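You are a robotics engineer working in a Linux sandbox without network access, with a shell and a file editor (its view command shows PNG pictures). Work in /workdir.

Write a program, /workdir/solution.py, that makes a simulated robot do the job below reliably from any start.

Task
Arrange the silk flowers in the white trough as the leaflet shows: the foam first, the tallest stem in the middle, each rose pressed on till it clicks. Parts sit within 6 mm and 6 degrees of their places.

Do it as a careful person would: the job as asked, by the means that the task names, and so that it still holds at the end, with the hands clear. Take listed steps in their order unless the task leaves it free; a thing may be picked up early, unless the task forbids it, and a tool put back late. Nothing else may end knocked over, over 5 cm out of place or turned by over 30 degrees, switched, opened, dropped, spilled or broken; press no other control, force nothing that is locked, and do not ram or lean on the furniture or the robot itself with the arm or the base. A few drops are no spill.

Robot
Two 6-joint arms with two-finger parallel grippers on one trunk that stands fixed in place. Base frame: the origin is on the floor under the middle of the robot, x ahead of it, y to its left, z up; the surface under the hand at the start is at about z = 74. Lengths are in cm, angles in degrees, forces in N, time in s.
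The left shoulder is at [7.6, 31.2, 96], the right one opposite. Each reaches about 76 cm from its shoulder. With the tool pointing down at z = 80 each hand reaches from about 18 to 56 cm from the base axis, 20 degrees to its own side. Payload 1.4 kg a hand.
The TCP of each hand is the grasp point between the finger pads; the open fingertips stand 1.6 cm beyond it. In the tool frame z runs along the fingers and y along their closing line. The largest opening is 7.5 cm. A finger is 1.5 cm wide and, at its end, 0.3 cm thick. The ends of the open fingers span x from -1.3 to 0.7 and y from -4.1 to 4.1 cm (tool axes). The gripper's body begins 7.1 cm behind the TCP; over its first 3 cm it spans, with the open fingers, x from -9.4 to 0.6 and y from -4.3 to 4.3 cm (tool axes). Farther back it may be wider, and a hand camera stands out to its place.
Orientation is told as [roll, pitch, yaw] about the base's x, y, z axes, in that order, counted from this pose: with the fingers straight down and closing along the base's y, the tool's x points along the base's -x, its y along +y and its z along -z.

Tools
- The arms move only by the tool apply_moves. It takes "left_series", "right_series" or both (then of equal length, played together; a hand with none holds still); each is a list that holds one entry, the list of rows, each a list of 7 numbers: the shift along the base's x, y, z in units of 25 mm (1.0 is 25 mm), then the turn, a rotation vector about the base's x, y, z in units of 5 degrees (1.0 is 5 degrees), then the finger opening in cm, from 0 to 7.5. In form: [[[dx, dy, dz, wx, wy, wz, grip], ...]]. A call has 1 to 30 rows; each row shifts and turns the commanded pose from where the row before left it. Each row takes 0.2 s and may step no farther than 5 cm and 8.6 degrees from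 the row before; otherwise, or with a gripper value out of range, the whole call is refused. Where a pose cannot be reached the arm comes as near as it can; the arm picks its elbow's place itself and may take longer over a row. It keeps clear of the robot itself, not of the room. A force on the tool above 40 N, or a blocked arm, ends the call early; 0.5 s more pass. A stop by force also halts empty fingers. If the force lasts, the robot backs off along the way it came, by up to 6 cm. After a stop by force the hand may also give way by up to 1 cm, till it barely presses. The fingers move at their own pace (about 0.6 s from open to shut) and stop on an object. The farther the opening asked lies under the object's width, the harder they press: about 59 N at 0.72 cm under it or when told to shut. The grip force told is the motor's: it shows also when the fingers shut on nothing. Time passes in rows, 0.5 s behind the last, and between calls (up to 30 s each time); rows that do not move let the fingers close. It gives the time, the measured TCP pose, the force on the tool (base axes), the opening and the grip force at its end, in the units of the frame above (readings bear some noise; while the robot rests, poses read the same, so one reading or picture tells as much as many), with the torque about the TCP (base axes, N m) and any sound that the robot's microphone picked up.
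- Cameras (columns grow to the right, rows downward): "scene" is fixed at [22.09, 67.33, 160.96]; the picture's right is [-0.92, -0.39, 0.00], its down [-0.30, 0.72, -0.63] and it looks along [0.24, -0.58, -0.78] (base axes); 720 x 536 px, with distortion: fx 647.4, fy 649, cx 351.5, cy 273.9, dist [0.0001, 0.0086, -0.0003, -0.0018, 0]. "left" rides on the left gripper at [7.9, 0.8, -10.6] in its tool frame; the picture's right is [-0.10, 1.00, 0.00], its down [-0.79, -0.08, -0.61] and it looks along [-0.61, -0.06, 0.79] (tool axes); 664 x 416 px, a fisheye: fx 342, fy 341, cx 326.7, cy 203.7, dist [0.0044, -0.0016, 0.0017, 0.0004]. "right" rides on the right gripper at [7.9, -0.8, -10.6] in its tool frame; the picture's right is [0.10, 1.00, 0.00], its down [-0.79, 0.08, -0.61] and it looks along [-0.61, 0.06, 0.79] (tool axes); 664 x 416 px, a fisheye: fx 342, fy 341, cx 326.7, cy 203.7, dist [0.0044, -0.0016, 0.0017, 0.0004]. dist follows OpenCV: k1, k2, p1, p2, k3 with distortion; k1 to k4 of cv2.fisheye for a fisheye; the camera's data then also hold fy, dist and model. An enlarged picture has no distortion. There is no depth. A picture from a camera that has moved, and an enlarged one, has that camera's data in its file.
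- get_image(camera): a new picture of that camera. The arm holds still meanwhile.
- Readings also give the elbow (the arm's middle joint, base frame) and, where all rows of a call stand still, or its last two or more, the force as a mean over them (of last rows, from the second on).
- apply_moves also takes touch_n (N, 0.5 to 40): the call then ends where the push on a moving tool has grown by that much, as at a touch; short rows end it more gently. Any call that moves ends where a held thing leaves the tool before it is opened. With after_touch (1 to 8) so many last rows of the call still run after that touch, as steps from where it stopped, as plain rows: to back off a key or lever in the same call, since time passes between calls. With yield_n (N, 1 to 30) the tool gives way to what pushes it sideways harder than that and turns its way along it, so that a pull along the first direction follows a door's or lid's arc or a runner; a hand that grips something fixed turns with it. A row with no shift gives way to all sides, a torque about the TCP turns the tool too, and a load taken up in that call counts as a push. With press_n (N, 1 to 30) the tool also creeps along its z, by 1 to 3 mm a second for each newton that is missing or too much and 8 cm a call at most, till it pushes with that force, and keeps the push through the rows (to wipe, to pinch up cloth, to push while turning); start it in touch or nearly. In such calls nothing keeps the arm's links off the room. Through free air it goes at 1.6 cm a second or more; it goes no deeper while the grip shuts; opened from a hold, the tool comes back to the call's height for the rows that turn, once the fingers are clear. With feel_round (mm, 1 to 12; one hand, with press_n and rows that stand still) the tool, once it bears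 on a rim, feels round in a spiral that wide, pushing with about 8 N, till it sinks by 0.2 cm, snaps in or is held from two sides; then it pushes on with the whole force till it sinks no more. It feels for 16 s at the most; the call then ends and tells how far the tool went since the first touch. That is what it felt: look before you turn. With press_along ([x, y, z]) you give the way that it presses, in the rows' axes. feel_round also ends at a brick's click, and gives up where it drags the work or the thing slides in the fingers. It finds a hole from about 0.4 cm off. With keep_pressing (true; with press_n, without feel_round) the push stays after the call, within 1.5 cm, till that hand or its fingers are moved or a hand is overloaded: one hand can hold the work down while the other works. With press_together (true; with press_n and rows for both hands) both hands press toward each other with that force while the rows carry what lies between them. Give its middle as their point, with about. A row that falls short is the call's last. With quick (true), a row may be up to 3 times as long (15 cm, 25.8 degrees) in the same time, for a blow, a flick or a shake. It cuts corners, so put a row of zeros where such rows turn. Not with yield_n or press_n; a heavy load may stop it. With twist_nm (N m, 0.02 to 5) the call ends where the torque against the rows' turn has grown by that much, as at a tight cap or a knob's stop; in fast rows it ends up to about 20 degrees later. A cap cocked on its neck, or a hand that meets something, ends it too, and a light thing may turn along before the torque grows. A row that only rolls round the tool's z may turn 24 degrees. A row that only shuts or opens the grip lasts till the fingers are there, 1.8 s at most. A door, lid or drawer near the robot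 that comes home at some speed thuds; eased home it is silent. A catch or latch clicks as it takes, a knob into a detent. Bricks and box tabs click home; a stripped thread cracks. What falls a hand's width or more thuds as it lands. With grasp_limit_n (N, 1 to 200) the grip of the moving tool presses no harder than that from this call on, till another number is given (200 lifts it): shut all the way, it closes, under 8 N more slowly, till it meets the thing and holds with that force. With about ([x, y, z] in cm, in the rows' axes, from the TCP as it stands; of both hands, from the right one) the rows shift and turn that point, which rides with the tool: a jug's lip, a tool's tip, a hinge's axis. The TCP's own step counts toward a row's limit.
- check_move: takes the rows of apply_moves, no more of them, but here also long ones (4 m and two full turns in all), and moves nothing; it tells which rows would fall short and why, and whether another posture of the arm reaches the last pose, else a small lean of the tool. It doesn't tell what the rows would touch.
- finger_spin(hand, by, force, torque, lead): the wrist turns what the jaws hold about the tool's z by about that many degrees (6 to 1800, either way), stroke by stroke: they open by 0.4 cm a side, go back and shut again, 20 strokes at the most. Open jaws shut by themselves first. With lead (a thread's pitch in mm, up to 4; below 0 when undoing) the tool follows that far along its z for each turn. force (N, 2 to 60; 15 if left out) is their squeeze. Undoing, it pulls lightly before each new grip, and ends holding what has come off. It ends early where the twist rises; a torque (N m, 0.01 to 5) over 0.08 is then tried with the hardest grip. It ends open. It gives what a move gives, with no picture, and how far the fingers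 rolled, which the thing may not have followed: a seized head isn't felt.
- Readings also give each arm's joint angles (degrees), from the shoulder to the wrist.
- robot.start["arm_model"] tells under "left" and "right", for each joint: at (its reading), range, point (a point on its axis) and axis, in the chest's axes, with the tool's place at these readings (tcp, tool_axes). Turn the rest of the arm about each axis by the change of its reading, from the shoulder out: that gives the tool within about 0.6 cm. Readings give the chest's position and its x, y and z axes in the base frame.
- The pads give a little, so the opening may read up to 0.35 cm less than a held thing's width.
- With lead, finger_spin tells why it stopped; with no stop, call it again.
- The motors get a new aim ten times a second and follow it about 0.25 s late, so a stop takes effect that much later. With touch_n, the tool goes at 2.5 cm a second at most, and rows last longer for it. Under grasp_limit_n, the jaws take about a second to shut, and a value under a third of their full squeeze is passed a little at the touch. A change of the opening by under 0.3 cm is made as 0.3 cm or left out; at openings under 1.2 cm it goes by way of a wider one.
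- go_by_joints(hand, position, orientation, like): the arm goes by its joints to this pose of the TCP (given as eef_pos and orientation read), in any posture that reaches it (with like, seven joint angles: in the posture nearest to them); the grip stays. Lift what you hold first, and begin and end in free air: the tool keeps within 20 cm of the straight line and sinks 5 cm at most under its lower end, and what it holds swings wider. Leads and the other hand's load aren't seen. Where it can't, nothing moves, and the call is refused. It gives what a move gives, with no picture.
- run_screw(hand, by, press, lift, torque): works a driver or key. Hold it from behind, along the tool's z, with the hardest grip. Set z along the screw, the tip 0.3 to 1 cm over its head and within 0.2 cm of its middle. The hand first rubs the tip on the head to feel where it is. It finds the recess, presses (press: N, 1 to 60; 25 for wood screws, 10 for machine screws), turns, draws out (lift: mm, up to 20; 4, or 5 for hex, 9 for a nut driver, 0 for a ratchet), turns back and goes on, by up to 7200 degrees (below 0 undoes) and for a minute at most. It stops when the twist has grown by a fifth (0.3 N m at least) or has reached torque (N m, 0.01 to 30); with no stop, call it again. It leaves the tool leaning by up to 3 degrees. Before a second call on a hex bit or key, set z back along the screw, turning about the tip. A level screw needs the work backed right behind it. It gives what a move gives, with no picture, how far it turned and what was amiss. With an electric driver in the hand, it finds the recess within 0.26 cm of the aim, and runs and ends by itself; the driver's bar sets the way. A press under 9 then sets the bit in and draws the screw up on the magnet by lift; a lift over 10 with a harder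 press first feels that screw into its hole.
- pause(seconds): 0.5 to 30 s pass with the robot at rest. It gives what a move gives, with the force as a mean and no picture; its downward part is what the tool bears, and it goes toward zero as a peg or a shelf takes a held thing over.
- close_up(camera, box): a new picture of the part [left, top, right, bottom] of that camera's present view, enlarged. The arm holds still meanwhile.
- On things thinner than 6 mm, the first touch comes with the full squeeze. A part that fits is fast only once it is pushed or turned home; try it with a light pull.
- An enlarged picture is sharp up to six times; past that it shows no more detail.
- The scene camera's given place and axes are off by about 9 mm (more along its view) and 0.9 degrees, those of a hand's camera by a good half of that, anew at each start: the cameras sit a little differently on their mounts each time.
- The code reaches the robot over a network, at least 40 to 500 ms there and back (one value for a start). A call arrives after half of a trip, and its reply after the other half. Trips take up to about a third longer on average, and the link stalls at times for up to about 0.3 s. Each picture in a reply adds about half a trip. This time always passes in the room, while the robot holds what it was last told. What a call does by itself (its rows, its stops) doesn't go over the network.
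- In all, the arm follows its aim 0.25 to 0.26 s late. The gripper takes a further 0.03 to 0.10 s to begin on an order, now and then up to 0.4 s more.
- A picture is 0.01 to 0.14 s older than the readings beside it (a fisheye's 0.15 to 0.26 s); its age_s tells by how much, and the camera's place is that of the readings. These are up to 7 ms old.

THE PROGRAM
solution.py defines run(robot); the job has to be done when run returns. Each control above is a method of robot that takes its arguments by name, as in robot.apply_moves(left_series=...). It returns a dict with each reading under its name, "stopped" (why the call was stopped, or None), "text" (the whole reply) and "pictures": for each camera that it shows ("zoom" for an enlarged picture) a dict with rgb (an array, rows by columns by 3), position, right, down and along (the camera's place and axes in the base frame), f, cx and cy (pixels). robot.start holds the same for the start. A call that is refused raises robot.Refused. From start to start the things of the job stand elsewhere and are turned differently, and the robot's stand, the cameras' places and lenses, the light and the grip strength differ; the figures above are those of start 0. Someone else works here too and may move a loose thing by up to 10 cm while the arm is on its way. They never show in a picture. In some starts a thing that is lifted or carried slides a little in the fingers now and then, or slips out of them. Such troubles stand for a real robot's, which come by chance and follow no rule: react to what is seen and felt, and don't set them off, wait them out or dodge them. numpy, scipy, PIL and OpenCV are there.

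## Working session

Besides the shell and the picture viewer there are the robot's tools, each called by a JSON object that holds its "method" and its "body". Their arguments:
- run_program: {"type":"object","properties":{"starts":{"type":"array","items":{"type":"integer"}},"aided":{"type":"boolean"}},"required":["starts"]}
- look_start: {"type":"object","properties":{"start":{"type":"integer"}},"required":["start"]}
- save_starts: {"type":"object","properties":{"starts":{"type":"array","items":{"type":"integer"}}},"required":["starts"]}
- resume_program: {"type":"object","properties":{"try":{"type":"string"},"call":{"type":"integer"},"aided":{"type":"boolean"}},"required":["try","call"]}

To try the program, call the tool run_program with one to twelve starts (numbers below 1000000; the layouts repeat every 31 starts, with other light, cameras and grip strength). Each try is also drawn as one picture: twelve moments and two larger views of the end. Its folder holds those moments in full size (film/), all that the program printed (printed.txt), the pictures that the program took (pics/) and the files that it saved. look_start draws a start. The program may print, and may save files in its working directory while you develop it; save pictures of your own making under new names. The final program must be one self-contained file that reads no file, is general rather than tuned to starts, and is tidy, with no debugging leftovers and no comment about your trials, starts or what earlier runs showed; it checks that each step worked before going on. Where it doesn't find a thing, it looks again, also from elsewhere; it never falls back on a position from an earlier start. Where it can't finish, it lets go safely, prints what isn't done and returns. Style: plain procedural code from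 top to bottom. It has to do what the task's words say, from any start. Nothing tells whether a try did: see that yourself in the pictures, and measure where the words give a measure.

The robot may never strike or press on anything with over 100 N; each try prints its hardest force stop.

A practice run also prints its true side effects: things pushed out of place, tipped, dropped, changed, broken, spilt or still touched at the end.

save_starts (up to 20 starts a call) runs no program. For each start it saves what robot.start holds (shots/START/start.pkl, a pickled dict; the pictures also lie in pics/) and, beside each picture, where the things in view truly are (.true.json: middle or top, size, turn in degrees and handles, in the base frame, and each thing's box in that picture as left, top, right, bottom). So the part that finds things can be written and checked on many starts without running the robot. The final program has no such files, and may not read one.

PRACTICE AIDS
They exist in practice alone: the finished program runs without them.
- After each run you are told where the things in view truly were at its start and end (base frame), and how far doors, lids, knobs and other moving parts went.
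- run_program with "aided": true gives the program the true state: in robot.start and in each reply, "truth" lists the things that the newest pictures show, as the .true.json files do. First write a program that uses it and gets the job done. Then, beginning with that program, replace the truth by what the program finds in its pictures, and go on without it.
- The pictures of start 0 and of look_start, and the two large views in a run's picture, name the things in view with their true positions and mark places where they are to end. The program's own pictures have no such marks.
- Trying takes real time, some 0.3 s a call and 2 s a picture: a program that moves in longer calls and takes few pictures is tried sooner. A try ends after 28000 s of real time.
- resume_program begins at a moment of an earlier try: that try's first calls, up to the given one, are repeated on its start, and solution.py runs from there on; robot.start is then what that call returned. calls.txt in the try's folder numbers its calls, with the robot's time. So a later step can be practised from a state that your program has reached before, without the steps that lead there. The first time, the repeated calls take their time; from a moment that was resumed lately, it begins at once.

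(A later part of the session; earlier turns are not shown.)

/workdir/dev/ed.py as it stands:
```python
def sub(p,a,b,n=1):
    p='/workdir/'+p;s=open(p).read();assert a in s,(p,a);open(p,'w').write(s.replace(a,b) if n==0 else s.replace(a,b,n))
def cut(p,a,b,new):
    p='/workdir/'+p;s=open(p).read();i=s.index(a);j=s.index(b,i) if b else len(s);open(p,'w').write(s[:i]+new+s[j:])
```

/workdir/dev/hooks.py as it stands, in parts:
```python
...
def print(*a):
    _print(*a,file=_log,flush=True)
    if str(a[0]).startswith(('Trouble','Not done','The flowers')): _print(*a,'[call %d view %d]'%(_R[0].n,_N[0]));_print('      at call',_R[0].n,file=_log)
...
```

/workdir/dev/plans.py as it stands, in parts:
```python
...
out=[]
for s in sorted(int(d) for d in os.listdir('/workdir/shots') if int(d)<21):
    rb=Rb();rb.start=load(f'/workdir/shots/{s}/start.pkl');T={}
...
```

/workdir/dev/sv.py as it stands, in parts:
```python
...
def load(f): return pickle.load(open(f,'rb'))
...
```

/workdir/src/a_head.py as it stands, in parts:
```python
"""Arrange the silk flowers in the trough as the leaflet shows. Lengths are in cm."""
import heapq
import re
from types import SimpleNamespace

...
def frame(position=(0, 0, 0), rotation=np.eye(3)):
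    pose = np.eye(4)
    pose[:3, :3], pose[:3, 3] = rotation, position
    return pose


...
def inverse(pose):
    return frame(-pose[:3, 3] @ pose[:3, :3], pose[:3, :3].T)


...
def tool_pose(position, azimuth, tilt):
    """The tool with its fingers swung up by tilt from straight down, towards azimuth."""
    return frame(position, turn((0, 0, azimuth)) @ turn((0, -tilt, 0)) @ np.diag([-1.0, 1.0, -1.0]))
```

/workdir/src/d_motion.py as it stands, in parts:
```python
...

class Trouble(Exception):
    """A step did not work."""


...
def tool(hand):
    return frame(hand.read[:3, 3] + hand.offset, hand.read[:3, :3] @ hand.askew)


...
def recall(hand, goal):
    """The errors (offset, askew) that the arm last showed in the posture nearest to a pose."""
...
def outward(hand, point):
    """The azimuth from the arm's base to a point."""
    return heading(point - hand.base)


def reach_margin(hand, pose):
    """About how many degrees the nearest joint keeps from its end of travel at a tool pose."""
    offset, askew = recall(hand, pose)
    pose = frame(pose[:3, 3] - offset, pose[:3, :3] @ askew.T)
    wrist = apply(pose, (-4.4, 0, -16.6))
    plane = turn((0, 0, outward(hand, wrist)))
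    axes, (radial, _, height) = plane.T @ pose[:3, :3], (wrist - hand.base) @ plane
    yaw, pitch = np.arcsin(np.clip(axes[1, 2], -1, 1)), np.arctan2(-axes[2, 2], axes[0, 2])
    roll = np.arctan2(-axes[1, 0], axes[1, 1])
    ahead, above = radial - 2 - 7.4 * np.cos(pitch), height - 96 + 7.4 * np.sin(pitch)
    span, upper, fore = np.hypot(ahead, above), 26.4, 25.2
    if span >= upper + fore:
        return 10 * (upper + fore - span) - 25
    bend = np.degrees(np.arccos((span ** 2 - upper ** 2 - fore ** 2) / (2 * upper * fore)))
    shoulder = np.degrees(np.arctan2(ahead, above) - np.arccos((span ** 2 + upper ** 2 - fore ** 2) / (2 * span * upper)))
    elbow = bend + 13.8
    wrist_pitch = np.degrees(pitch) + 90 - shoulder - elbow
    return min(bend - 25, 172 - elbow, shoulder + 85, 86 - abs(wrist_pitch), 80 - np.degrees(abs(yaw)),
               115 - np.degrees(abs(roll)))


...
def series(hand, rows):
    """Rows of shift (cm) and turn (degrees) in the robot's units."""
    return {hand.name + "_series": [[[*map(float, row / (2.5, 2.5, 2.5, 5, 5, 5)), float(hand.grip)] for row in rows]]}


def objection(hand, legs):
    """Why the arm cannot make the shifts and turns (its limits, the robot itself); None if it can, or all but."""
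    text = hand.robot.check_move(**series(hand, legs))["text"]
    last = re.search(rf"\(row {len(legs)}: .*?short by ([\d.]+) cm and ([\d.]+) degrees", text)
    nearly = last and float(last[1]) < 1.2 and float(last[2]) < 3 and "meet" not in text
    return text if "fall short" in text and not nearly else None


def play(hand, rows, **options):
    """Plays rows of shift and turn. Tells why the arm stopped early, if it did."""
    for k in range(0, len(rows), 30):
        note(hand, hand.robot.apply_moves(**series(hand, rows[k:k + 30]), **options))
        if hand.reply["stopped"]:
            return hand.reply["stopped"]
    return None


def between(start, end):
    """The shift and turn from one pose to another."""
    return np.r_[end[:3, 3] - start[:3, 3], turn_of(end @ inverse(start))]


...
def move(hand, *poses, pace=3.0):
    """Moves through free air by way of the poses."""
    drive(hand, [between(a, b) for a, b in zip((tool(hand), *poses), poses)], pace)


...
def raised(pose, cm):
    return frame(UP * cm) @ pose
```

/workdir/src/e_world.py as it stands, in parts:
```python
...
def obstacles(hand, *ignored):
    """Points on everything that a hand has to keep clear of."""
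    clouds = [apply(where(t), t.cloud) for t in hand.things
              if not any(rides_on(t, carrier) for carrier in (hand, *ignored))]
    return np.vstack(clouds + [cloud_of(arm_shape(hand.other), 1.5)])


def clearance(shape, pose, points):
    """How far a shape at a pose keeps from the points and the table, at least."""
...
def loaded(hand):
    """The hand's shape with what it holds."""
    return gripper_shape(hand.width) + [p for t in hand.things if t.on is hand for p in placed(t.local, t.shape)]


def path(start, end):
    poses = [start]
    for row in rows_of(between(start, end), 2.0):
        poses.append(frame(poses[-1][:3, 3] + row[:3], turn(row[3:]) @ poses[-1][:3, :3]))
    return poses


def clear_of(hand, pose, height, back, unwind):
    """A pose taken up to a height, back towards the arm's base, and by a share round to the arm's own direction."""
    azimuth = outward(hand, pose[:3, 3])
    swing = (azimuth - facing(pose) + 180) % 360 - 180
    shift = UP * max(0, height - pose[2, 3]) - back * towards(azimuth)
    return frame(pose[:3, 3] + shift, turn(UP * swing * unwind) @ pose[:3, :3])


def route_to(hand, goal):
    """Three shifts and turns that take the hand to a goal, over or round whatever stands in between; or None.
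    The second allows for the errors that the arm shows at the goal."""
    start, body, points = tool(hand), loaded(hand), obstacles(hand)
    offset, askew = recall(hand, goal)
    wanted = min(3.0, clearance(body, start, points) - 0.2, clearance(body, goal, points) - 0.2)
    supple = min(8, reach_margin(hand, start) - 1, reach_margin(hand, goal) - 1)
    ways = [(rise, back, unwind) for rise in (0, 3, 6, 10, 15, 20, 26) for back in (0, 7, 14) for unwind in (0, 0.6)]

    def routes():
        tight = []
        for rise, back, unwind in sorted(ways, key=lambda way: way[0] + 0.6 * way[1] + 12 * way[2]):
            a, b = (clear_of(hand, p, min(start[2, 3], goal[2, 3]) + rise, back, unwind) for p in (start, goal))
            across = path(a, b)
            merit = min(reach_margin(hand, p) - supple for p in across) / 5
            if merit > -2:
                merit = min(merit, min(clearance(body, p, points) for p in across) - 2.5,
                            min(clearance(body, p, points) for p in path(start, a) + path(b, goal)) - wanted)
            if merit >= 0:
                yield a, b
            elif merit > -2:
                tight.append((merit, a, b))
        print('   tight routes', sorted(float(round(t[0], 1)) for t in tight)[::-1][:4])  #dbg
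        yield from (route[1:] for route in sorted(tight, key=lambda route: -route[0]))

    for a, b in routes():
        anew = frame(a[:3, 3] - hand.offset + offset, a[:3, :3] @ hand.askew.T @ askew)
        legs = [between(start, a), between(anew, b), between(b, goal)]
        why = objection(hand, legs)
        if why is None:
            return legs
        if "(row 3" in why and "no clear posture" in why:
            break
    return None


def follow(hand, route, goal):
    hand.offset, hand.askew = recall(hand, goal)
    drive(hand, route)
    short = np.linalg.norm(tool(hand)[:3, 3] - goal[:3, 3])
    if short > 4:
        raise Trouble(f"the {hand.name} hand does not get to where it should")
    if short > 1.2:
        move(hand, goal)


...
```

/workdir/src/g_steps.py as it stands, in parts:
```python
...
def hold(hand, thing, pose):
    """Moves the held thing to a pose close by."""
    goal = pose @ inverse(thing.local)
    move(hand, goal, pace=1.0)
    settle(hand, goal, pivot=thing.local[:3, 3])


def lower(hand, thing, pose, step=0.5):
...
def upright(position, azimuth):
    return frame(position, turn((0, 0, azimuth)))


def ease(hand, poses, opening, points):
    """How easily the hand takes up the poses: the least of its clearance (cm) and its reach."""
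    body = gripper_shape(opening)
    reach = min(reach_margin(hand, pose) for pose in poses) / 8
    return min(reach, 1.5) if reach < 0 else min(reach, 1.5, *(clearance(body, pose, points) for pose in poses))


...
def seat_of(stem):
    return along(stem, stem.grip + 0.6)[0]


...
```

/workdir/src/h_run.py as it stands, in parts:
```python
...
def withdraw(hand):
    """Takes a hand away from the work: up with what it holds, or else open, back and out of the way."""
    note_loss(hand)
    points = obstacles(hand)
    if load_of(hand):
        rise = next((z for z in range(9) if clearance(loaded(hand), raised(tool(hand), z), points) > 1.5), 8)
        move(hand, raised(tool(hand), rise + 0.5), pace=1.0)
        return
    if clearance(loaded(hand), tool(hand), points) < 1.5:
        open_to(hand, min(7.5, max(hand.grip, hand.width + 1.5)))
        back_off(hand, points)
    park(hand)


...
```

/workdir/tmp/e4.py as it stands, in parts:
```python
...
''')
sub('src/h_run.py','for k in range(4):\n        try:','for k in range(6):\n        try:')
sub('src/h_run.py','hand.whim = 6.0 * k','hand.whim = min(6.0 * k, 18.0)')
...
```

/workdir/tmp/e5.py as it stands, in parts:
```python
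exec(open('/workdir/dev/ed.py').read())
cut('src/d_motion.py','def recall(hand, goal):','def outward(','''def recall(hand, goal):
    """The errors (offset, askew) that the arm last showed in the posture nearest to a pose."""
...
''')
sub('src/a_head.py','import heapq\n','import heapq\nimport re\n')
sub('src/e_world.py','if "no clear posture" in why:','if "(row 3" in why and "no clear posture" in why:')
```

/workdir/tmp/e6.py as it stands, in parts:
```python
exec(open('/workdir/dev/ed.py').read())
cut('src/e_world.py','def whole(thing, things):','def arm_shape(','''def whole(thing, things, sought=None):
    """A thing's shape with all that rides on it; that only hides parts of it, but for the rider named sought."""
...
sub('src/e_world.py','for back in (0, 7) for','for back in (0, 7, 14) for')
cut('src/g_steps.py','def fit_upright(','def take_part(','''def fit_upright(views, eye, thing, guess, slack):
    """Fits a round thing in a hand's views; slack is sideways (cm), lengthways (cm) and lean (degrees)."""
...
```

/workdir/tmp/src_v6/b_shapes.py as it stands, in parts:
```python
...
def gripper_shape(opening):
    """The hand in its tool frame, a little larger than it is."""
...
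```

```bash
cd /workdir; awk '/checkpoint 8/{f=1} f' runs/052_start38/log.txt | grep -v "   fit \|anchor" | cut -c1-250 | head -60; python3 - <<'E'
import sys;exec(open('/workdir/dev/sv.py').read().split("if __name__")[0])
for n in range(78,102):
    v=load(f'/workdir/runs/052_start38/v{n:03d}.pkl')
    if v['hand']=='right': print(n,v['joints'],v['tool'][:3,3])
E
```

```text
== checkpoint 8 call 467 t 572.9
== step set_rose ['right', 'blue rose', 'short stem', 'foam']
   look right [ 2. 50. 37.] cost 0.2 0
shut 591.3 [ 55.86 -32.8   77.98] [10.1, -55.8, 11.2] F [-0.67, -0.01, 0.69] w 3.8 51.1 off [-0.08 -0.16 -0.56] ask [ 4.6  1.  -3.5]  
   FAKE slide blue rose 8.6 [ 0.6  -0.   -0.32]
az -12.613070012621463
   look left [-60.  12.  33.] cost 1.0 0
rose off [ 1.42 -0.56  4.31] lean [ 6.1 -5.2] yaw -12.6 gap [-0.27  0.04 -0.08] [-0.07  0.14  0.11]
rose off [ 0.21 -0.22  1.41] lean [ 2.5 -4.7] yaw -12.5 gap [ 0.04  0.   -0.04] [ 0.04 -0.08  0.02]
   ! short 494 apply_moves ['right hand out of reach, approached as far as the arm can: row 1 (row 1: the arm is stretched; short by 0.6 cm and 1.0 degrees)']
   ! short 495 apply_moves ['right hand out of reach, approached as far as the arm can: row 1 (row 1: the arm is stretched; short by 0.4 cm and 1.0 degrees)']
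   ! short 496 apply_moves ['right hand out of reach, approached as far as the arm can: row 1 (row 1: the arm is stretched; short by 0.4 cm and 1.0 degrees)']
   ! short 497 apply_moves ['right hand out of reach, approached as far as the arm can: row 1 (row 1: the arm is stretched; short by 0.5 cm and 1.0 degrees)']
   ! short 498 apply_moves ['right hand out of reach, approached as far as the arm can: row 1 (row 1: the arm is stretched; short by 0.5 cm and 1.0 degrees)']
   ! short 499 apply_moves ['right hand out of reach, approached as far as the arm can: row 1 (row 1: the arm is stretched; short by 0.3 cm and 1.0 degrees)']
rose off [-0.65 -0.84  0.93] lean [ 0.6 -2.8] yaw -12.4 gap [ 0.19 -0.03  0.04] [ 0.1  -0.23 -0.12]
   ! short 502 apply_moves ['right hand out of reach, approached as far as the arm can: row 1 (row 1: the arm is stretched; short by 0.6 cm and 1.0 degrees)']
   ! short 503 apply_moves ['right hand out of reach, approached as far as the arm can: row 1 (row 1: the arm is stretched; short by 0.6 cm and 1.0 degrees)']
   ! short 504 apply_moves ['right hand out of reach, approached as far as the arm can: row 1 (row 1: the arm is stretched; short by 0.7 cm and 1.0 degrees)']
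   ! short 505 apply_moves ['right hand out of reach, approached as far as the arm can: row 1 (row 1: the arm is stretched; short by 0.7 cm and 1.0 degrees)']
   ! short 506 apply_moves ['right hand out of reach, approached as far as the arm can: row 1 (row 1: the arm is stretched; short by 0.7 cm and 1.0 degrees)']
   ! short 507 apply_moves ['right hand out of reach, approached as far as the arm can: row 1 (row 1: the arm is stretched; short by 0.7 cm and 1.0 degrees)']
   ! short 508 apply_moves ['right hand out of reach, approached as far as the arm can: row 1 (row 1: the arm is stretched; short by 0.9 cm and 1.0 degrees)']
rose off [-1.21 -1.26  0.3 ] lean [-0.7 -1.4] yaw -12.2 gap [ 0.25 -0.04  0.  ] [ 0.04 -0.11 -0.07]
   ! short 511 apply_moves ['right hand out of reach, approached as far as the arm can: row 1 (row 1: the arm is stretched; short by 0.7 cm and 0.0 degrees)']
   ! short 512 apply_moves ['right hand out of reach, approached as far as the arm can: row 1 (row 1: the arm is stretched; short by 0.9 cm and 1.0 degrees)']
   ! short 513 apply_moves ['right hand out of reach, approached as far as the arm can: row 1 (row 1: the arm is stretched; short by 1.0 cm and 1.0 degrees)']
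   ! short 514 apply_moves ['right hand out of reach, approached as far as the arm can: row 1 (row 1: the arm is stretched; short by 1.0 cm and 1.0 degrees)']
   ! short 515 apply_moves ['right hand out of reach, approached as far as the arm can: row 1 (row 1: the arm is stretched; short by 1.0 cm and 1.0 degrees)']
   ! short 516 apply_moves ['right hand out of reach, approached as far as the arm can: row 1 (row 1: the arm is stretched; short by 0.7 cm and 1.0 degrees)']
   ! short 517 apply_moves ['right hand out of reach, approached as far as the arm can: row 1 (row 1: the arm is stretched; short by 0.7 cm and 0.0 degrees)']
rose off [-1.36 -1.   -0.2 ] lean [-1.7 -1.1] yaw -12.1 gap [ 0.11 -0.01 -0.04] [ 0.02 -0.06  0.01]
   ! short 520 apply_moves ['right hand out of reach, approached as far as the arm can: row 1 (row 1: the arm is stretched; short by 0.7 cm and 1.0 degrees)']
   ! short 521 apply_moves ['right hand out of reach, approached as far as the arm can: row 1 (row 1: the arm is stretched; short by 0.7 cm and 1.0 degrees)']
   ! short 522 apply_moves ['right hand out of reach, approached as far as the arm can: row 1 (row 1: the arm is stretched; short by 0.6 cm and 1.0 degrees)']
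   ! short 523 apply_moves ['right hand out of reach, approached as far as the arm can: row 1 (row 1: the arm is stretched; short by 0.6 cm and 1.0 degrees)']
   ! short 524 apply_moves ['right hand out of reach, approached as far as the arm can: row 1 (row 1: the arm is stretched; short by 0.7 cm and 1.0 degrees)']
   ! short 525 apply_moves ['right hand out of reach, approached as far as the arm can: row 1 (row 1: the arm is stretched; short by 0.7 cm and 2.0 degrees)']
   ! short 526 apply_moves ['right hand out of reach, approached as far as the arm can: row 1 (row 1: the arm is stretched; short by 0.6 cm and 1.0 degrees)']
rose off [-0.95 -0.76  1.35] lean [ 0.5 -2.3] yaw -11.8 gap [ 0.16 -0.01 -0.06] [ 0.03 -0.08  0.02]
   ! short 529 apply_moves ['right hand out of reach, approached as far as the arm can: row 1 (row 1: the arm is stretched; short by 0.6 cm and 1.0 degrees)']
   ! short 530 apply_moves ['right hand out of reach, approached as far as the arm can: row 1 (row 1: the arm is stretched; short by 0.7 cm and 1.0 degrees)']
   ! short 531 apply_moves ['right hand out of reach, approached as far as the arm can: row 1 (row 1: the arm is stretched; short by 0.7 cm and 1.0 degrees)']
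   ! short 532 apply_moves ['right hand out of reach, approached as far as the arm can: row 1 (row 1: the arm is stretched; short by 0.7 cm and 1.0 degrees)']
   ! short 533 apply_moves ['right hand out of reach, approached as far as the arm can: row 1 (row 1: the arm is stretched; short by 0.7 cm and 0.0 degrees)']
   ! short 534 apply_moves ['right hand out of reach, approached as far as the arm can: row 1 (row 1: the arm is stretched; short by 0.9 cm and 0.0 degrees)']
   ! short 535 apply_moves ['right hand out of reach, approached as far as the arm can: row 1 (row 1: the arm is stretched; short by 1.0 cm and 0.0 degrees)']
rose off [-1.08 -1.2   0.3 ] lean [-1.1 -0.2] yaw -11.4 gap [ 0.21 -0.03  0.02] [ 0.03 -0.09 -0.08]
   ! short 538 apply_moves ['right hand out of reach, approached as far as the arm can: row 1 (row 1: the arm is stretched; short by 0.8 cm and 0.0 degrees)']
   ! short 539 apply_moves ['right hand out of reach, approached as far as the arm can: row 1 (row 1: the arm is stretched; short by 0.9 cm and 0.0 degrees)']
   ! short 540 apply_moves ['right hand out of reach, approached as far as the arm can: row 1 (row 1: the arm is stretched; short by 0.9 cm and 0.0 degrees)']
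   ! short 541 apply_moves ['right hand out of reach, approached as far as the arm can: row 1 (row 1: the arm is stretched; short by 0.7 cm and 1.0 degrees)']
   ! short 542 apply_moves ['right hand out of reach, approached as far as the arm can: row 1 (row 1: the arm is stretched; short by 0.8 cm and 0.0 degrees)']
   ! short 543 apply_moves ['right hand out of reach, approached as far as the arm can: row 1 (row 1: the arm is stretched; short by 0.8 cm and 0.0 degrees)']
   ! short 544 apply_moves ['right hand out of reach, approached as far as the arm can: row 1 (row 1: the arm is stretched; short by 0.9 cm and 0.0 degrees)']
rose off [-0.95 -1.02  0.46] lean [-1.3 -0.4] yaw -11.3 gap [ 0.12 -0.01 -0.04] [ 0.03 -0.06  0.  ]
   ! short 547 apply_moves ['right hand out of reach, approached as far as the arm can: row 1 (row 1: the arm is stretched; short by 0.8 cm and 0.0 degrees)']
   ! short 548 apply_moves ['right hand out of reach, approached as far as the arm can: row 1 (row 1: the arm is stretched; short by 0.6 cm and 0.0 degrees)']
   ! short 549 apply_moves ['right hand out of reach, approached as far as the arm can: row 1 (row 1: the arm is stretched; short by 0.6 cm and 0.0 degrees)']
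   ! short 550 apply_moves ['right hand out of reach, approached as far as the arm can: row 1 (row 1: the arm is stretched; short by 0.7 cm and 0.0 degrees)']
79 [1.7, 17.5, 0.0, 87.5, 55.1, 86.7, 0.0] [ 45.09 -28.11  96.28]
80 [-12.5, 29.5, 0.0, 126.6, -27.7, 61.7, -15.1] [ 51.95 -34.07  81.09]
82 [54.4, 53.1, 0.0, 51.3, 29.7, 142.5, 47.3] [51.17 12.73 94.43]
84 [55.8, 65.3, 0.0, 30.8, 48.1, 142.7, 49.8] [50.47 12.87 91.19]
86 [55.7, 71.7, 0.0, 17.6, 58.3, 141.8, 50.6] [50.49 12.28 90.86]
88 [55.6, 72.8, 0.0, 15.7, 61.3, 141.2, 50.8] [49.9  11.49 90.22]
90 [55.3, 74.0, 0.0, 14.1, 62.0, 140.6, 50.7] [50.01 11.6  89.82]
92 [54.9, 70.8, 0.0, 17.3, 59.2, 139.6, 50.3] [50.1  12.17 91.2 ]
94 [54.5, 72.4, 0.0, 15.8, 60.9, 138.6, 49.8] [50.   11.72 90.01]
96 [54.4, 72.3, 0.0, 16.1, 60.7, 138.3, 49.8] [50.11 11.75 90.23]
```

```bash
cd /workdir; cat > tmp/t6.py <<'E'
import sys;exec(open('/workdir/dev/sv.py').read().split("if __name__")[0])
for cp,ri,si in (('8',1,4),('10',3,2),('11',4,0)):
    n,N,L,state=load(f'/workdir/runs/049_start46/cp_{cp}.pkl');R=L.other
    trough,foam,ss,rs,stems,roses=state[0]
    for h in (L,R):
        h.errors=[];h.offset=np.zeros(3);h.askew=np.eye(3);h.read=tool_pose(h.base+(26,0,106),0,35);h.reply=dict(h.reply);h.reply[h.name+'_elbow']=h.base+(0,0,120)
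    rose,stem=roses[ri],stems[si];goal=seat_of(stem);pts=obstacles(R,rose);print(rose.name,goal,outward(R,goal))
    print('az  ',*[f'{outward(R,goal)+s:9.0f}' for s in range(-56,22,7)])
    for tilt in (35,40,45,50,55):
        g=tool_pose((0,0,rose.grip),0,tilt);o=[]
        for s in range(-56,22,7):
            p=upright(goal,outward(R,goal)+s)@g
            o.append(f'{reach_margin(R,raised(p,1.3)):3.0f}/{reach_margin(R,raised(p,3.5)):3.0f}{min(clearance(gripper_shape(rose.width+1),q,pts) for q in (p,raised(p,1.7),raised(p,3.5))):4.1f}')
        print(tilt,*o,sep='|')
E
python3 tmp/t6.py; awk '/checkpoint 8/{f=1} f' runs/052_start38/log.txt | grep -v "   fit \|anchor" | cut -c1-250 | sed -n '62,80p'
```

```text
blue rose [48.96 14.3  87.51] 45.8796692275452
az         -10        -3         4        11        18        25        32        39        46        53        60        67
35|-82/-90 0.8|-72/-79 0.9|-62/-70 0.8|-54/-62 0.7|-47/-55 0.5|-42/-50 0.2|-38/-46-0.0|-36/-44 0.1|-35/-43 0.5|-36/-44 0.8|-38/-46 1.1|-42/-50 1.2
40|-71/-78 0.9|-58/-65 0.9|-46/-54 0.9|-37/-44 0.7|-29/-36 0.5|-13/-30 0.2| -6/-25-0.0| -2/-14-0.1| -1/-12 0.2| -2/-14 0.5| -6/-25 0.8|-13/-30 1.0
45|-59/-66 0.9|-44/-51 0.9|-31/-38 0.9| -8/-27 0.7|  3/ -5 0.4|  9/  3 0.2| 13/  7-0.1| 15/  9-0.4| 15/ 10-0.1| 15/  9 0.2| 13/  7 0.5|  9/  3 0.7
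50|-48/-55 0.9|-30/-37 0.9| -2/-13 0.9|  9/  3 0.7| 16/ 12 0.4| 21/ 17 0.2| 24/ 20-0.2| 26/ 22-0.5| 27/ 23-0.3| 26/ 22-0.1| 24/ 20-0.1| 21/ 17 0.2
55|-36/-42 0.9| -4/-15 1.0| 11/  6 0.9| 20/ 16 0.7| 26/ 23 0.5| 31/ 27 0.2| 34/ 30-0.2| 35/ 32-0.5| 36/ 33-0.6| 35/ 32-0.4| 34/ 30-0.3| 31/ 27-0.3
white rose [49.77  9.44 91.09] 42.02138448669751
az         -14        -7         0         7        14        21        28        35        42        49        56        63
35|-69/-79 1.0|-59/-68 1.0|-50/-59 0.8|-42/-51 0.7|-35/-44 0.4|-30/-39 0.2|-26/-35 0.2|-16/-33 0.5|-14/-32 0.9|-16/-33 1.2|-26/-35 1.4|-30/-39 1.6
40|-58/-67 1.1|-45/-54 1.1|-34/-43 0.9|-18/-33 0.7| -3/-25 0.4|  3/ -8 0.2|  7/ -2-0.1|  9/  1 0.3| 10/  2 0.6|  9/  1 0.9|  7/ -2 1.1|  3/ -8 1.3
45|-46/-55 1.1|-31/-40 1.0| -6/-27 0.9|  6/ -3 0.7| 13/  6 0.4| 18/ 12 0.0| 21/ 15-0.2| 22/ 17-0.0| 23/ 18 0.3| 22/ 17 0.5| 21/ 15 0.8| 18/ 12 0.9
50|-34/-43 1.2| -4/-26 1.1| 10/  2 0.9| 18/ 12 0.7| 24/ 19 0.4| 28/ 24 0.0| 31/ 27-0.3| 33/ 28-0.3| 33/ 29-0.0| 33/ 28 0.2| 31/ 27 0.4| 28/ 24 0.6
55|-12/-30 1.2|  9/  2 1.1| 20/ 15 0.9| 28/ 23 0.7| 33/ 29 0.4| 37/ 33 0.0| 40/ 36-0.3| 41/ 38-0.6| 42/ 38-0.3| 41/ 38-0.1| 40/ 36 0.1| 37/ 33 0.3
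pink rose [49.61  4.61 94.66] 38.435246166349486
az         -18       -11        -4         3        10        17        24        31        38        45        52        59
35|-56/-67 0.9|-46/-57 0.9|-37/-48 0.8|-29/-40 0.9|-13/-33 0.8| -5/-28 0.9| -0/-19 1.0|  2/-13 1.1|  3/-11 1.3|  2/-13 1.6| -0/-19 1.7| -5/-28 1.6
40|-44/-55 0.9|-32/-43 0.9|-10/-32 0.8|  2/-13 0.9|  9/ -2 0.8| 13/  4 0.9| 16/  8 1.0| 18/ 10 1.0| 18/ 11 1.2| 18/ 10 1.5| 16/  8 1.7| 13/  4 1.7
45|-33/-43 1.0| -6/-28 0.8|  7/ -3 1.0| 15/  8 0.8| 21/ 14 1.0| 25/ 19 0.8| 28/ 22 1.0| 29/ 23 1.0| 30/ 24 1.1| 29/ 23 1.4| 28/ 22 1.7| 25/ 19 1.7
50|-10/-31 0.9|  8/ -1 0.9| 19/ 12 0.9| 26/ 20 0.9| 31/ 25 1.0| 35/ 29 0.9| 37/ 32 1.0| 39/ 34 1.1| 39/ 34 1.0| 39/ 34 1.3| 37/ 32 1.6| 35/ 29 1.7
55|  5/ -6 0.9| 18/ 12 1.0| 28/ 22 1.0| 34/ 29 1.1| 39/ 35 0.9| 43/ 38 0.9| 45/ 41 0.9| 47/ 43 1.0| 47/ 43 1.0| 47/ 43 1.2| 45/ 41 1.5| 43/ 38 1.7
   ! short 552 apply_moves ['right hand out of reach, approached as far as the arm can: row 1 (row 1: the arm is stretched; short by 0.6 cm and 0.0 degrees)']
   ! short 553 apply_moves ['right hand out of reach, approached as far as the arm can: row 1 (row 1: the arm is stretched; short by 0.6 cm and 0.0 degrees)']
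Trouble: the blue rose does not go on its pin.
      at call 553
   ! short 556 apply_moves ['right hand out of reach, approached as far as the arm can: row 1 (row 1: the arm is stretched; short by 0.5 cm and 0.0 degrees)']
   tight routes [-0.6, -0.7, -1.0, -1.1]
   look left [-27.  37.  55.] cost 7.3 0
   tight routes [-0.5, -0.6, -0.7, -0.8]
Trouble: the right hand does not get to where it should.
      at call 563
   look left [-27.  44.  55.] cost 7.5 0
   !! call 571 apply_moves stopped: stopped in row 5 (right hand): the arm was blocked; the commanded pose is now the measured one | heard: None
Trouble: the right hand was stopped on its way (stopped in row 5 (right hand): the arm was blocked; the commanded pose is now the measured one).
      at call 571
Trouble: the left hand finds no place to look from.
      at call 572
   look left [-43.  24.  37.] cost 2.0 0
Trouble: the right hand does not get to where it should.
      at call 580
```

```bash
cd /workdir; cat > solution.py <<'E'
def run(robot):
    r=robot.start
    print(r['right_joint angles'],r['right_eef_pos'],r['right_orientation'],r['right_force'],r['right_elbow'])
    print(r['text'][:900])
E
```

```text
(no output)
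```

{"method": "resume_program", "body": {"try": "052_start38", "call": 563}}

```text
start 38: the program ran to its end; ended at 676 s after 0 calls; force stops 0; side effects: sf head0 is still touched; picture: runs/053_start38/film.png
truly, at the start (base frame, cm): white trough middle [49.7, 4.1, 76.9], turned -90.0 degrees; foam block middle [36.6, 3.1, 77.3], turned -90.0 degrees; short stem middle [48.1, 39.1, 80.7], turned -100.0 degrees; medium stem middle [53.5, 42.0, 82.5], turned -100.0 degrees; tall stem middle [51.4, 27.1, 84.3], turned -100.0 degrees; medium stem middle [52.6, 34.5, 82.5], turned -100.0 degrees; short stem middle [46.9, 31.7, 80.7], turned -100.0 degrees; leaf sprig middle [44.0, 43.8, 81.8], turned -100.0 degrees; leaf sprig middle [41.5, 29.0, 81.8], turned -100.0 degrees; blue silk rose middle [56.1, -32.0, 77.4], turned -70.0 degrees; white silk rose middle [64.3, -32.7, 77.4], turned -70.0 degrees; pink silk rose middle [53.7, -25.4, 77.4], turned -70.0 degrees; white silk rose middle [59.6, -19.5, 77.4], turned -70.0 degrees; blue silk rose middle [61.9, -26.1, 77.4], turned -70.0 degrees; stem stand middle [48.0, 35.3, 76.1], turned -100.0 degrees; flower head stand middle [58.2, -27.5, 75.1], turned -70.0 degrees
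truly, at the end (base frame, cm): white trough middle [49.7, 4.1, 76.9], turned -90.0 degrees; foam block middle [49.7, 4.0, 78.0], turned -90.0 degrees; short stem middle [49.8, 13.1, 83.1], turned -150.0 degrees; medium stem middle [49.9, 8.5, 84.9], turned -132.0 degrees; tall stem middle [49.6, 4.0, 86.7], turned -119.0 degrees; medium stem middle [49.6, -0.5, 84.9], turned -84.0 degrees; short stem middle [49.8, -5.3, 83.1], turned -49.0 degrees; leaf sprig middle [43.9, 43.8, 81.8], turned -99.0 degrees; leaf sprig middle [41.5, 29.0, 81.8], turned -99.0 degrees; blue silk rose middle [50.9, 14.7, 97.6], turned -50.0 degrees; white silk rose middle [64.3, -32.7, 77.4], turned -70.0 degrees; pink silk rose middle [53.6, -25.4, 77.4], turned -70.0 degrees; white silk rose middle [59.5, -19.6, 77.4], turned -70.0 degrees; blue silk rose middle [50.0, -5.5, 89.6], turned -40.0 degrees; leaflet middle [76.1, 4.1, 87.3], turned -90.0 degrees; stem stand middle [48.0, 35.3, 76.1], turned -99.0 degrees
[45.3, 70.7, 0.0, 0.2, 59.8, 91.1, 2.4] [50.7, 15.04, 99.35] [1.6, -49.2, 41.7] [-2.3, -2.1, -2.9] [24.89, -10.89, 104.7]
time_s: 675.6
left_eef_pos: [31.84, 30.19, 105.5]
left_orientation: [0.9, -30.2, -0.4]
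left_force: [-0.4, 0.2, -0.8]
left_wrist_torque: [-0.04, 0.01, 0.02]
left_width: 7.5
left_gripper_force: 0.0
left_joint angles: [0.1, -18.8, 0.0, 105.2, 63.4, 90.7, -0.3]
left_elbow: [-0.5, 29.99, 121.0]
right_eef_pos: [50.7, 15.04, 99.35]
right_orientation: [1.6, -49.2, 41.7]
right_force: [-2.3, -2.1, -2.9]
right_wrist_torque: [-0.01, 0.01, -0.02]
right_width: 3.78
right_gripper_force: 49.4
right_joint angles: [45.3, 70.7, 0.0, 0.2, 59.8, 91.1, 2.4]
right_elbow: [24.89, -10.89, 104.7]
right joints allow a turn about the tool's z of: [120.0, -120.0]
chest position: [0.01, -0.01, 96.0]
chest axes: [[1.0, 0.0, 0.0], [0.0, 1.0, 0.0], [0.0, 0.0, 1.0]]
```

```bash
cd /workdir; cat > tmp/e7.py <<'E'
exec(open('/workdir/dev/ed.py').read())
sub('src/a_head.py','import heapq\nimport re\n','import heapq\n')
cut('src/d_motion.py','def objection(hand, legs):','def play(','''def objection(hand, legs):
    """Why the arm cannot make the shifts and turns (its limits, the robot itself); None if it can."""
    text = hand.robot.check_move(**series(hand, legs))["text"]
    return text if "fall short" in text else None


''')
sub('src/d_motion.py','''def reach_margin(hand, pose):
    """About how many degrees the nearest joint keeps from its end of travel at a tool pose."""
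    offset, askew = recall(hand, pose)
    pose = frame(pose[:3, 3] - offset, pose[:3, :3] @ askew.T)
''','''def as_read(pose, offset, askew):
    """What an arm with these errors reads when its tool is at a pose."""
    return frame(pose[:3, 3] - offset, pose[:3, :3] @ askew.T)


def reach_margin(hand, pose):
    return joint_margin(hand, as_read(pose, *recall(hand, pose)))


def joint_margin(hand, pose):
    """About how many degrees the joints keep from their ends, and the elbow from nearly straight, at a read pose."""
''')
cut('src/e_world.py','def route_to(hand, goal):','def follow(','''def route_to(hand, goal):
    """Three shifts and turns that take the hand to a goal, over or round whatever stands in between; or None.
    The second allows for the errors that the arm shows at the goal."""
    start, body, points = tool(hand), loaded(hand), obstacles(hand)
    errors = recall(hand, goal)
    wanted = min(3.0, clearance(body, start, points) - 0.2, clearance(body, goal, points) - 0.2)
    supple = np.clip(min(joint_margin(hand, hand.read), reach_margin(hand, goal)) - 1, 0, 8)
    ways = [(rise, back, unwind) for rise in (0, 3, 6, 10, 15, 20, 26) for back in (0, 7, 14) for unwind in (0, 0.6)]

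    def routes():
        tight = []
        for rise, back, unwind in sorted(ways, key=lambda way: way[0] + 0.6 * way[1] + 12 * way[2]):
            a, b = (clear_of(hand, p, min(start[2, 3], goal[2, 3]) + rise, back, unwind) for p in (start, goal))
            across = as_read(a, hand.offset, hand.askew), as_read(b, *errors)
            legs = [between(start, a), between(*across), between(b, goal)]
            merit = min(joint_margin(hand, p) - supple for p in path(*across)) / 5
            if merit > -2:
                merit = min(merit, min(clearance(body, p, points) for p in path(a, b)) - 2.5,
                            min(clearance(body, p, points) for p in path(start, a) + path(b, goal)) - wanted)
            if merit >= 0:
                yield legs
            elif merit > -2:
                tight.append((merit, legs))
        print('   tight routes', sorted(float(round(t[0], 1)) for t in tight)[::-1][:4])  #dbg
        yield from (legs for _, legs in sorted(tight, key=lambda route: -route[0]))

    for legs in routes() if reach_margin(hand, goal) > OVERREACH else ():
        why = objection(hand, legs)
        if why is None:
            return legs
        if "(row 3" in why and "no clear posture" in why:
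            break
    return None


''')
sub('src/d_motion.py','''class Trouble(Exception):''','''OVERREACH = -7


class Trouble(Exception):''')
sub('src/g_steps.py','''    goal = pose @ inverse(thing.local)
    move(hand, goal, pace=1.0)
''','''    goal = pose @ inverse(thing.local)
    if joint_margin(hand, as_read(goal, hand.offset, hand.askew)) < OVERREACH:
        raise Trouble(f"the {hand.name} hand does not reach far enough from this side")
    move(hand, goal, pace=1.0)
''')
sub('src/g_steps.py','''    reach = min(reach_margin(hand, pose) for pose in poses) / 8
    return min(reach, 1.5) if reach < 0 else min(reach, 1.5, *(clearance(body, pose, points) for pose in poses))''','''    reach = (min(reach_margin(hand, pose) for pose in poses) - 6) / 10
    return reach if reach < -1.3 else min(reach, 1.5, *(clearance(body, pose, points) for pose in poses))''')
sub('src/h_run.py','''        rise = next((z for z in range(9) if clearance(loaded(hand), raised(tool(hand), z), points) > 1.5), 8)
        move(hand, raised(tool(hand), rise + 0.5), pace=1.0)
        return
''','''        for _ in range(8):
            above = raised(tool(hand), 1.0)
            if clearance(loaded(hand), tool(hand), points) > 1.5 or reach_margin(hand, above) < OVERREACH:
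                break
            move(hand, above, pace=1.0)
        return
''')
E
python3 tmp/e7.py; sed -i 's/if int(d)<21/if int(d) in (0,2,5,12,20)/' dev/plans.py; time python3 dev/plans.py
```

```text
(5, 12, 7)
tall  tilt [35. 35. 35.] here: |sw| [0. 0.] reach [29. 45.] clear [4.1 4.8]  there: sw [0. 0. 0.] reach [22. 25.] clear [5. 5.]
m+    tilt [55. 55. 55.] here: |sw| [14. 21.] reach [48. 51.] clear [1.6 2.4]  there: sw [35. 49. 56.] reach [18. 34.] clear [1.3 1.5]
m-    tilt [40. 50. 55.] here: |sw| [0. 0.] reach [48. 50.] clear [1.5 2.2]  there: sw [-21.   0.   0.] reach [51. 60.] clear [1.5 1.5]
s+    tilt [40. 55. 55.] here: |sw| [63. 70.] reach [23. 28.] clear [1.2 1.3]  there: sw [49. 49. 49.] reach [19. 24.] clear [1.  1.1]
s-    tilt [35. 40. 40.] here: |sw| [ 7. 42.] reach [52. 59.] clear [1.3 1.4]  there: sw [-56. -49. -28.] reach [37. 44.] clear [1.4 1.5]
b+    tilt [40. 40. 40.] here: |sw| [14. 28.] reach [22. 36.] clear [1.5 1.5]  there: sw [ 0. 14. 21.] reach [43. 45.] clear [0.9 1.3]
b-    tilt [45. 50. 55.] here: |sw| [14. 21.] reach [24. 49.] clear [1.4 1.5]  there: sw [-35. -35.   7.] reach [10. 17.] clear [0.4 0.8]
w+    tilt [40. 40. 45.] here: |sw| [7. 7.] reach [36. 51.] clear [1. 1.]  there: sw [ 0. 14. 14.] reach [29. 33.] clear [0.9 1.2]
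w-    tilt [40. 45. 55.] here: |sw| [ 7. 14.] reach [41. 46.] clear [0.8 1. ]  there: sw [-42. -28.   7.] reach [13. 17.] clear [0.3 0.9]
pink  tilt [40. 45. 50.] here: |sw| [14. 42.] reach [26. 40.] clear [1.4 1.5]  there: sw [ 0.  0. 14.] reach [17. 24.] clear [0.9 1.7]
sp+   tilt [40. 45. 55.] here: |sw| [0. 0.] reach [25. 30.] clear [5. 5.]  there: sw [-28.  -7.  28.] reach [19. 19.] clear [0.5 0.7]
sp-   tilt [35. 35. 40.] here: |sw| [0. 0.] reach [53. 56.] clear [5. 5.]  there: sw [-56.  63.  63.] reach [20. 24.] clear [0.8 0.8]
real	1m39.562s
user	1m39.561s
sys	0m0.092s
```

```bash
cd /workdir && ls && wc -l src/*.py && cat dev/build.py && cat dev/x2.py && cat dev/x10.py
```

```text
dev
pics
runs
shots
solution.py
src
start0
tmp
   77 src/a_head.py
  105 src/b_shapes.py
  290 src/c_vision.py
  160 src/d_motion.py
  142 src/e_world.py
  199 src/f_look.py
  425 src/g_steps.py
  148 src/h_run.py
 1546 total
import glob,sys
src=''.join(open(f).read() for f in sorted(glob.glob('/workdir/src/[a-z]_*.py')))
if len(sys.argv)>1:
    src+='\n\n'+open('/workdir/dev/hooks.py').read()
    if sys.argv[1]!='-': src+='\n\n'+open(sys.argv[1]).read().replace("exec(open('/workdir/dev/x2.py').read())",open('/workdir/dev/x2.py').read())
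else:
    src=''.join(l for l in src.splitlines(True) if not l.rstrip().endswith('#dbg'))
open('/workdir/solution.py','w').write(src.rstrip()+'\n')
_run=run;_attempt=attempt;_plan=plan;_K=[0];_S=[None]
def plan(L,R,*made): _S[0]=made;return _plan(L,R,*made)
def attempt(hands,step,*a):
    if len(hands)>1: checkpoint(str(_K[0]),hands[0],_S[0]);print('== step',step.__name__,[getattr(x,'name',x) for x in a if not isinstance(x,list)]);_K[0]+=1
    return _attempt(hands,step,*a)
def run(robot): _run(Counted(robot))
def resume(robot,run,k,stop=99):
    L,R,made=restore(run,str(k),robot);_K[0]=k
    for step in plan(L,R,*made)[k:stop]:
        if not attempt((L,R),*step[1:]): break
exec(open('/workdir/dev/x2.py').read())
# pretend that each part sits otherwise in the fingers than believed
_lift=lift;_G=np.random.default_rng(int(_time.time()*1000)%100000)
def lift(hand,thing,rise):
    _lift(hand,thing,rise)
    a=_G.choice([-1,1])*_G.uniform(5,9)*(0.5 if thing.name=='foam' else 1);d=_G.choice([-1,1],3)*_G.uniform(.3,.6,3)*(1,0,1)
    thing.local=frame(d,turn((0,a,0)))@thing.local;print('   FAKE slide',thing.name,round(a,1),d)
```

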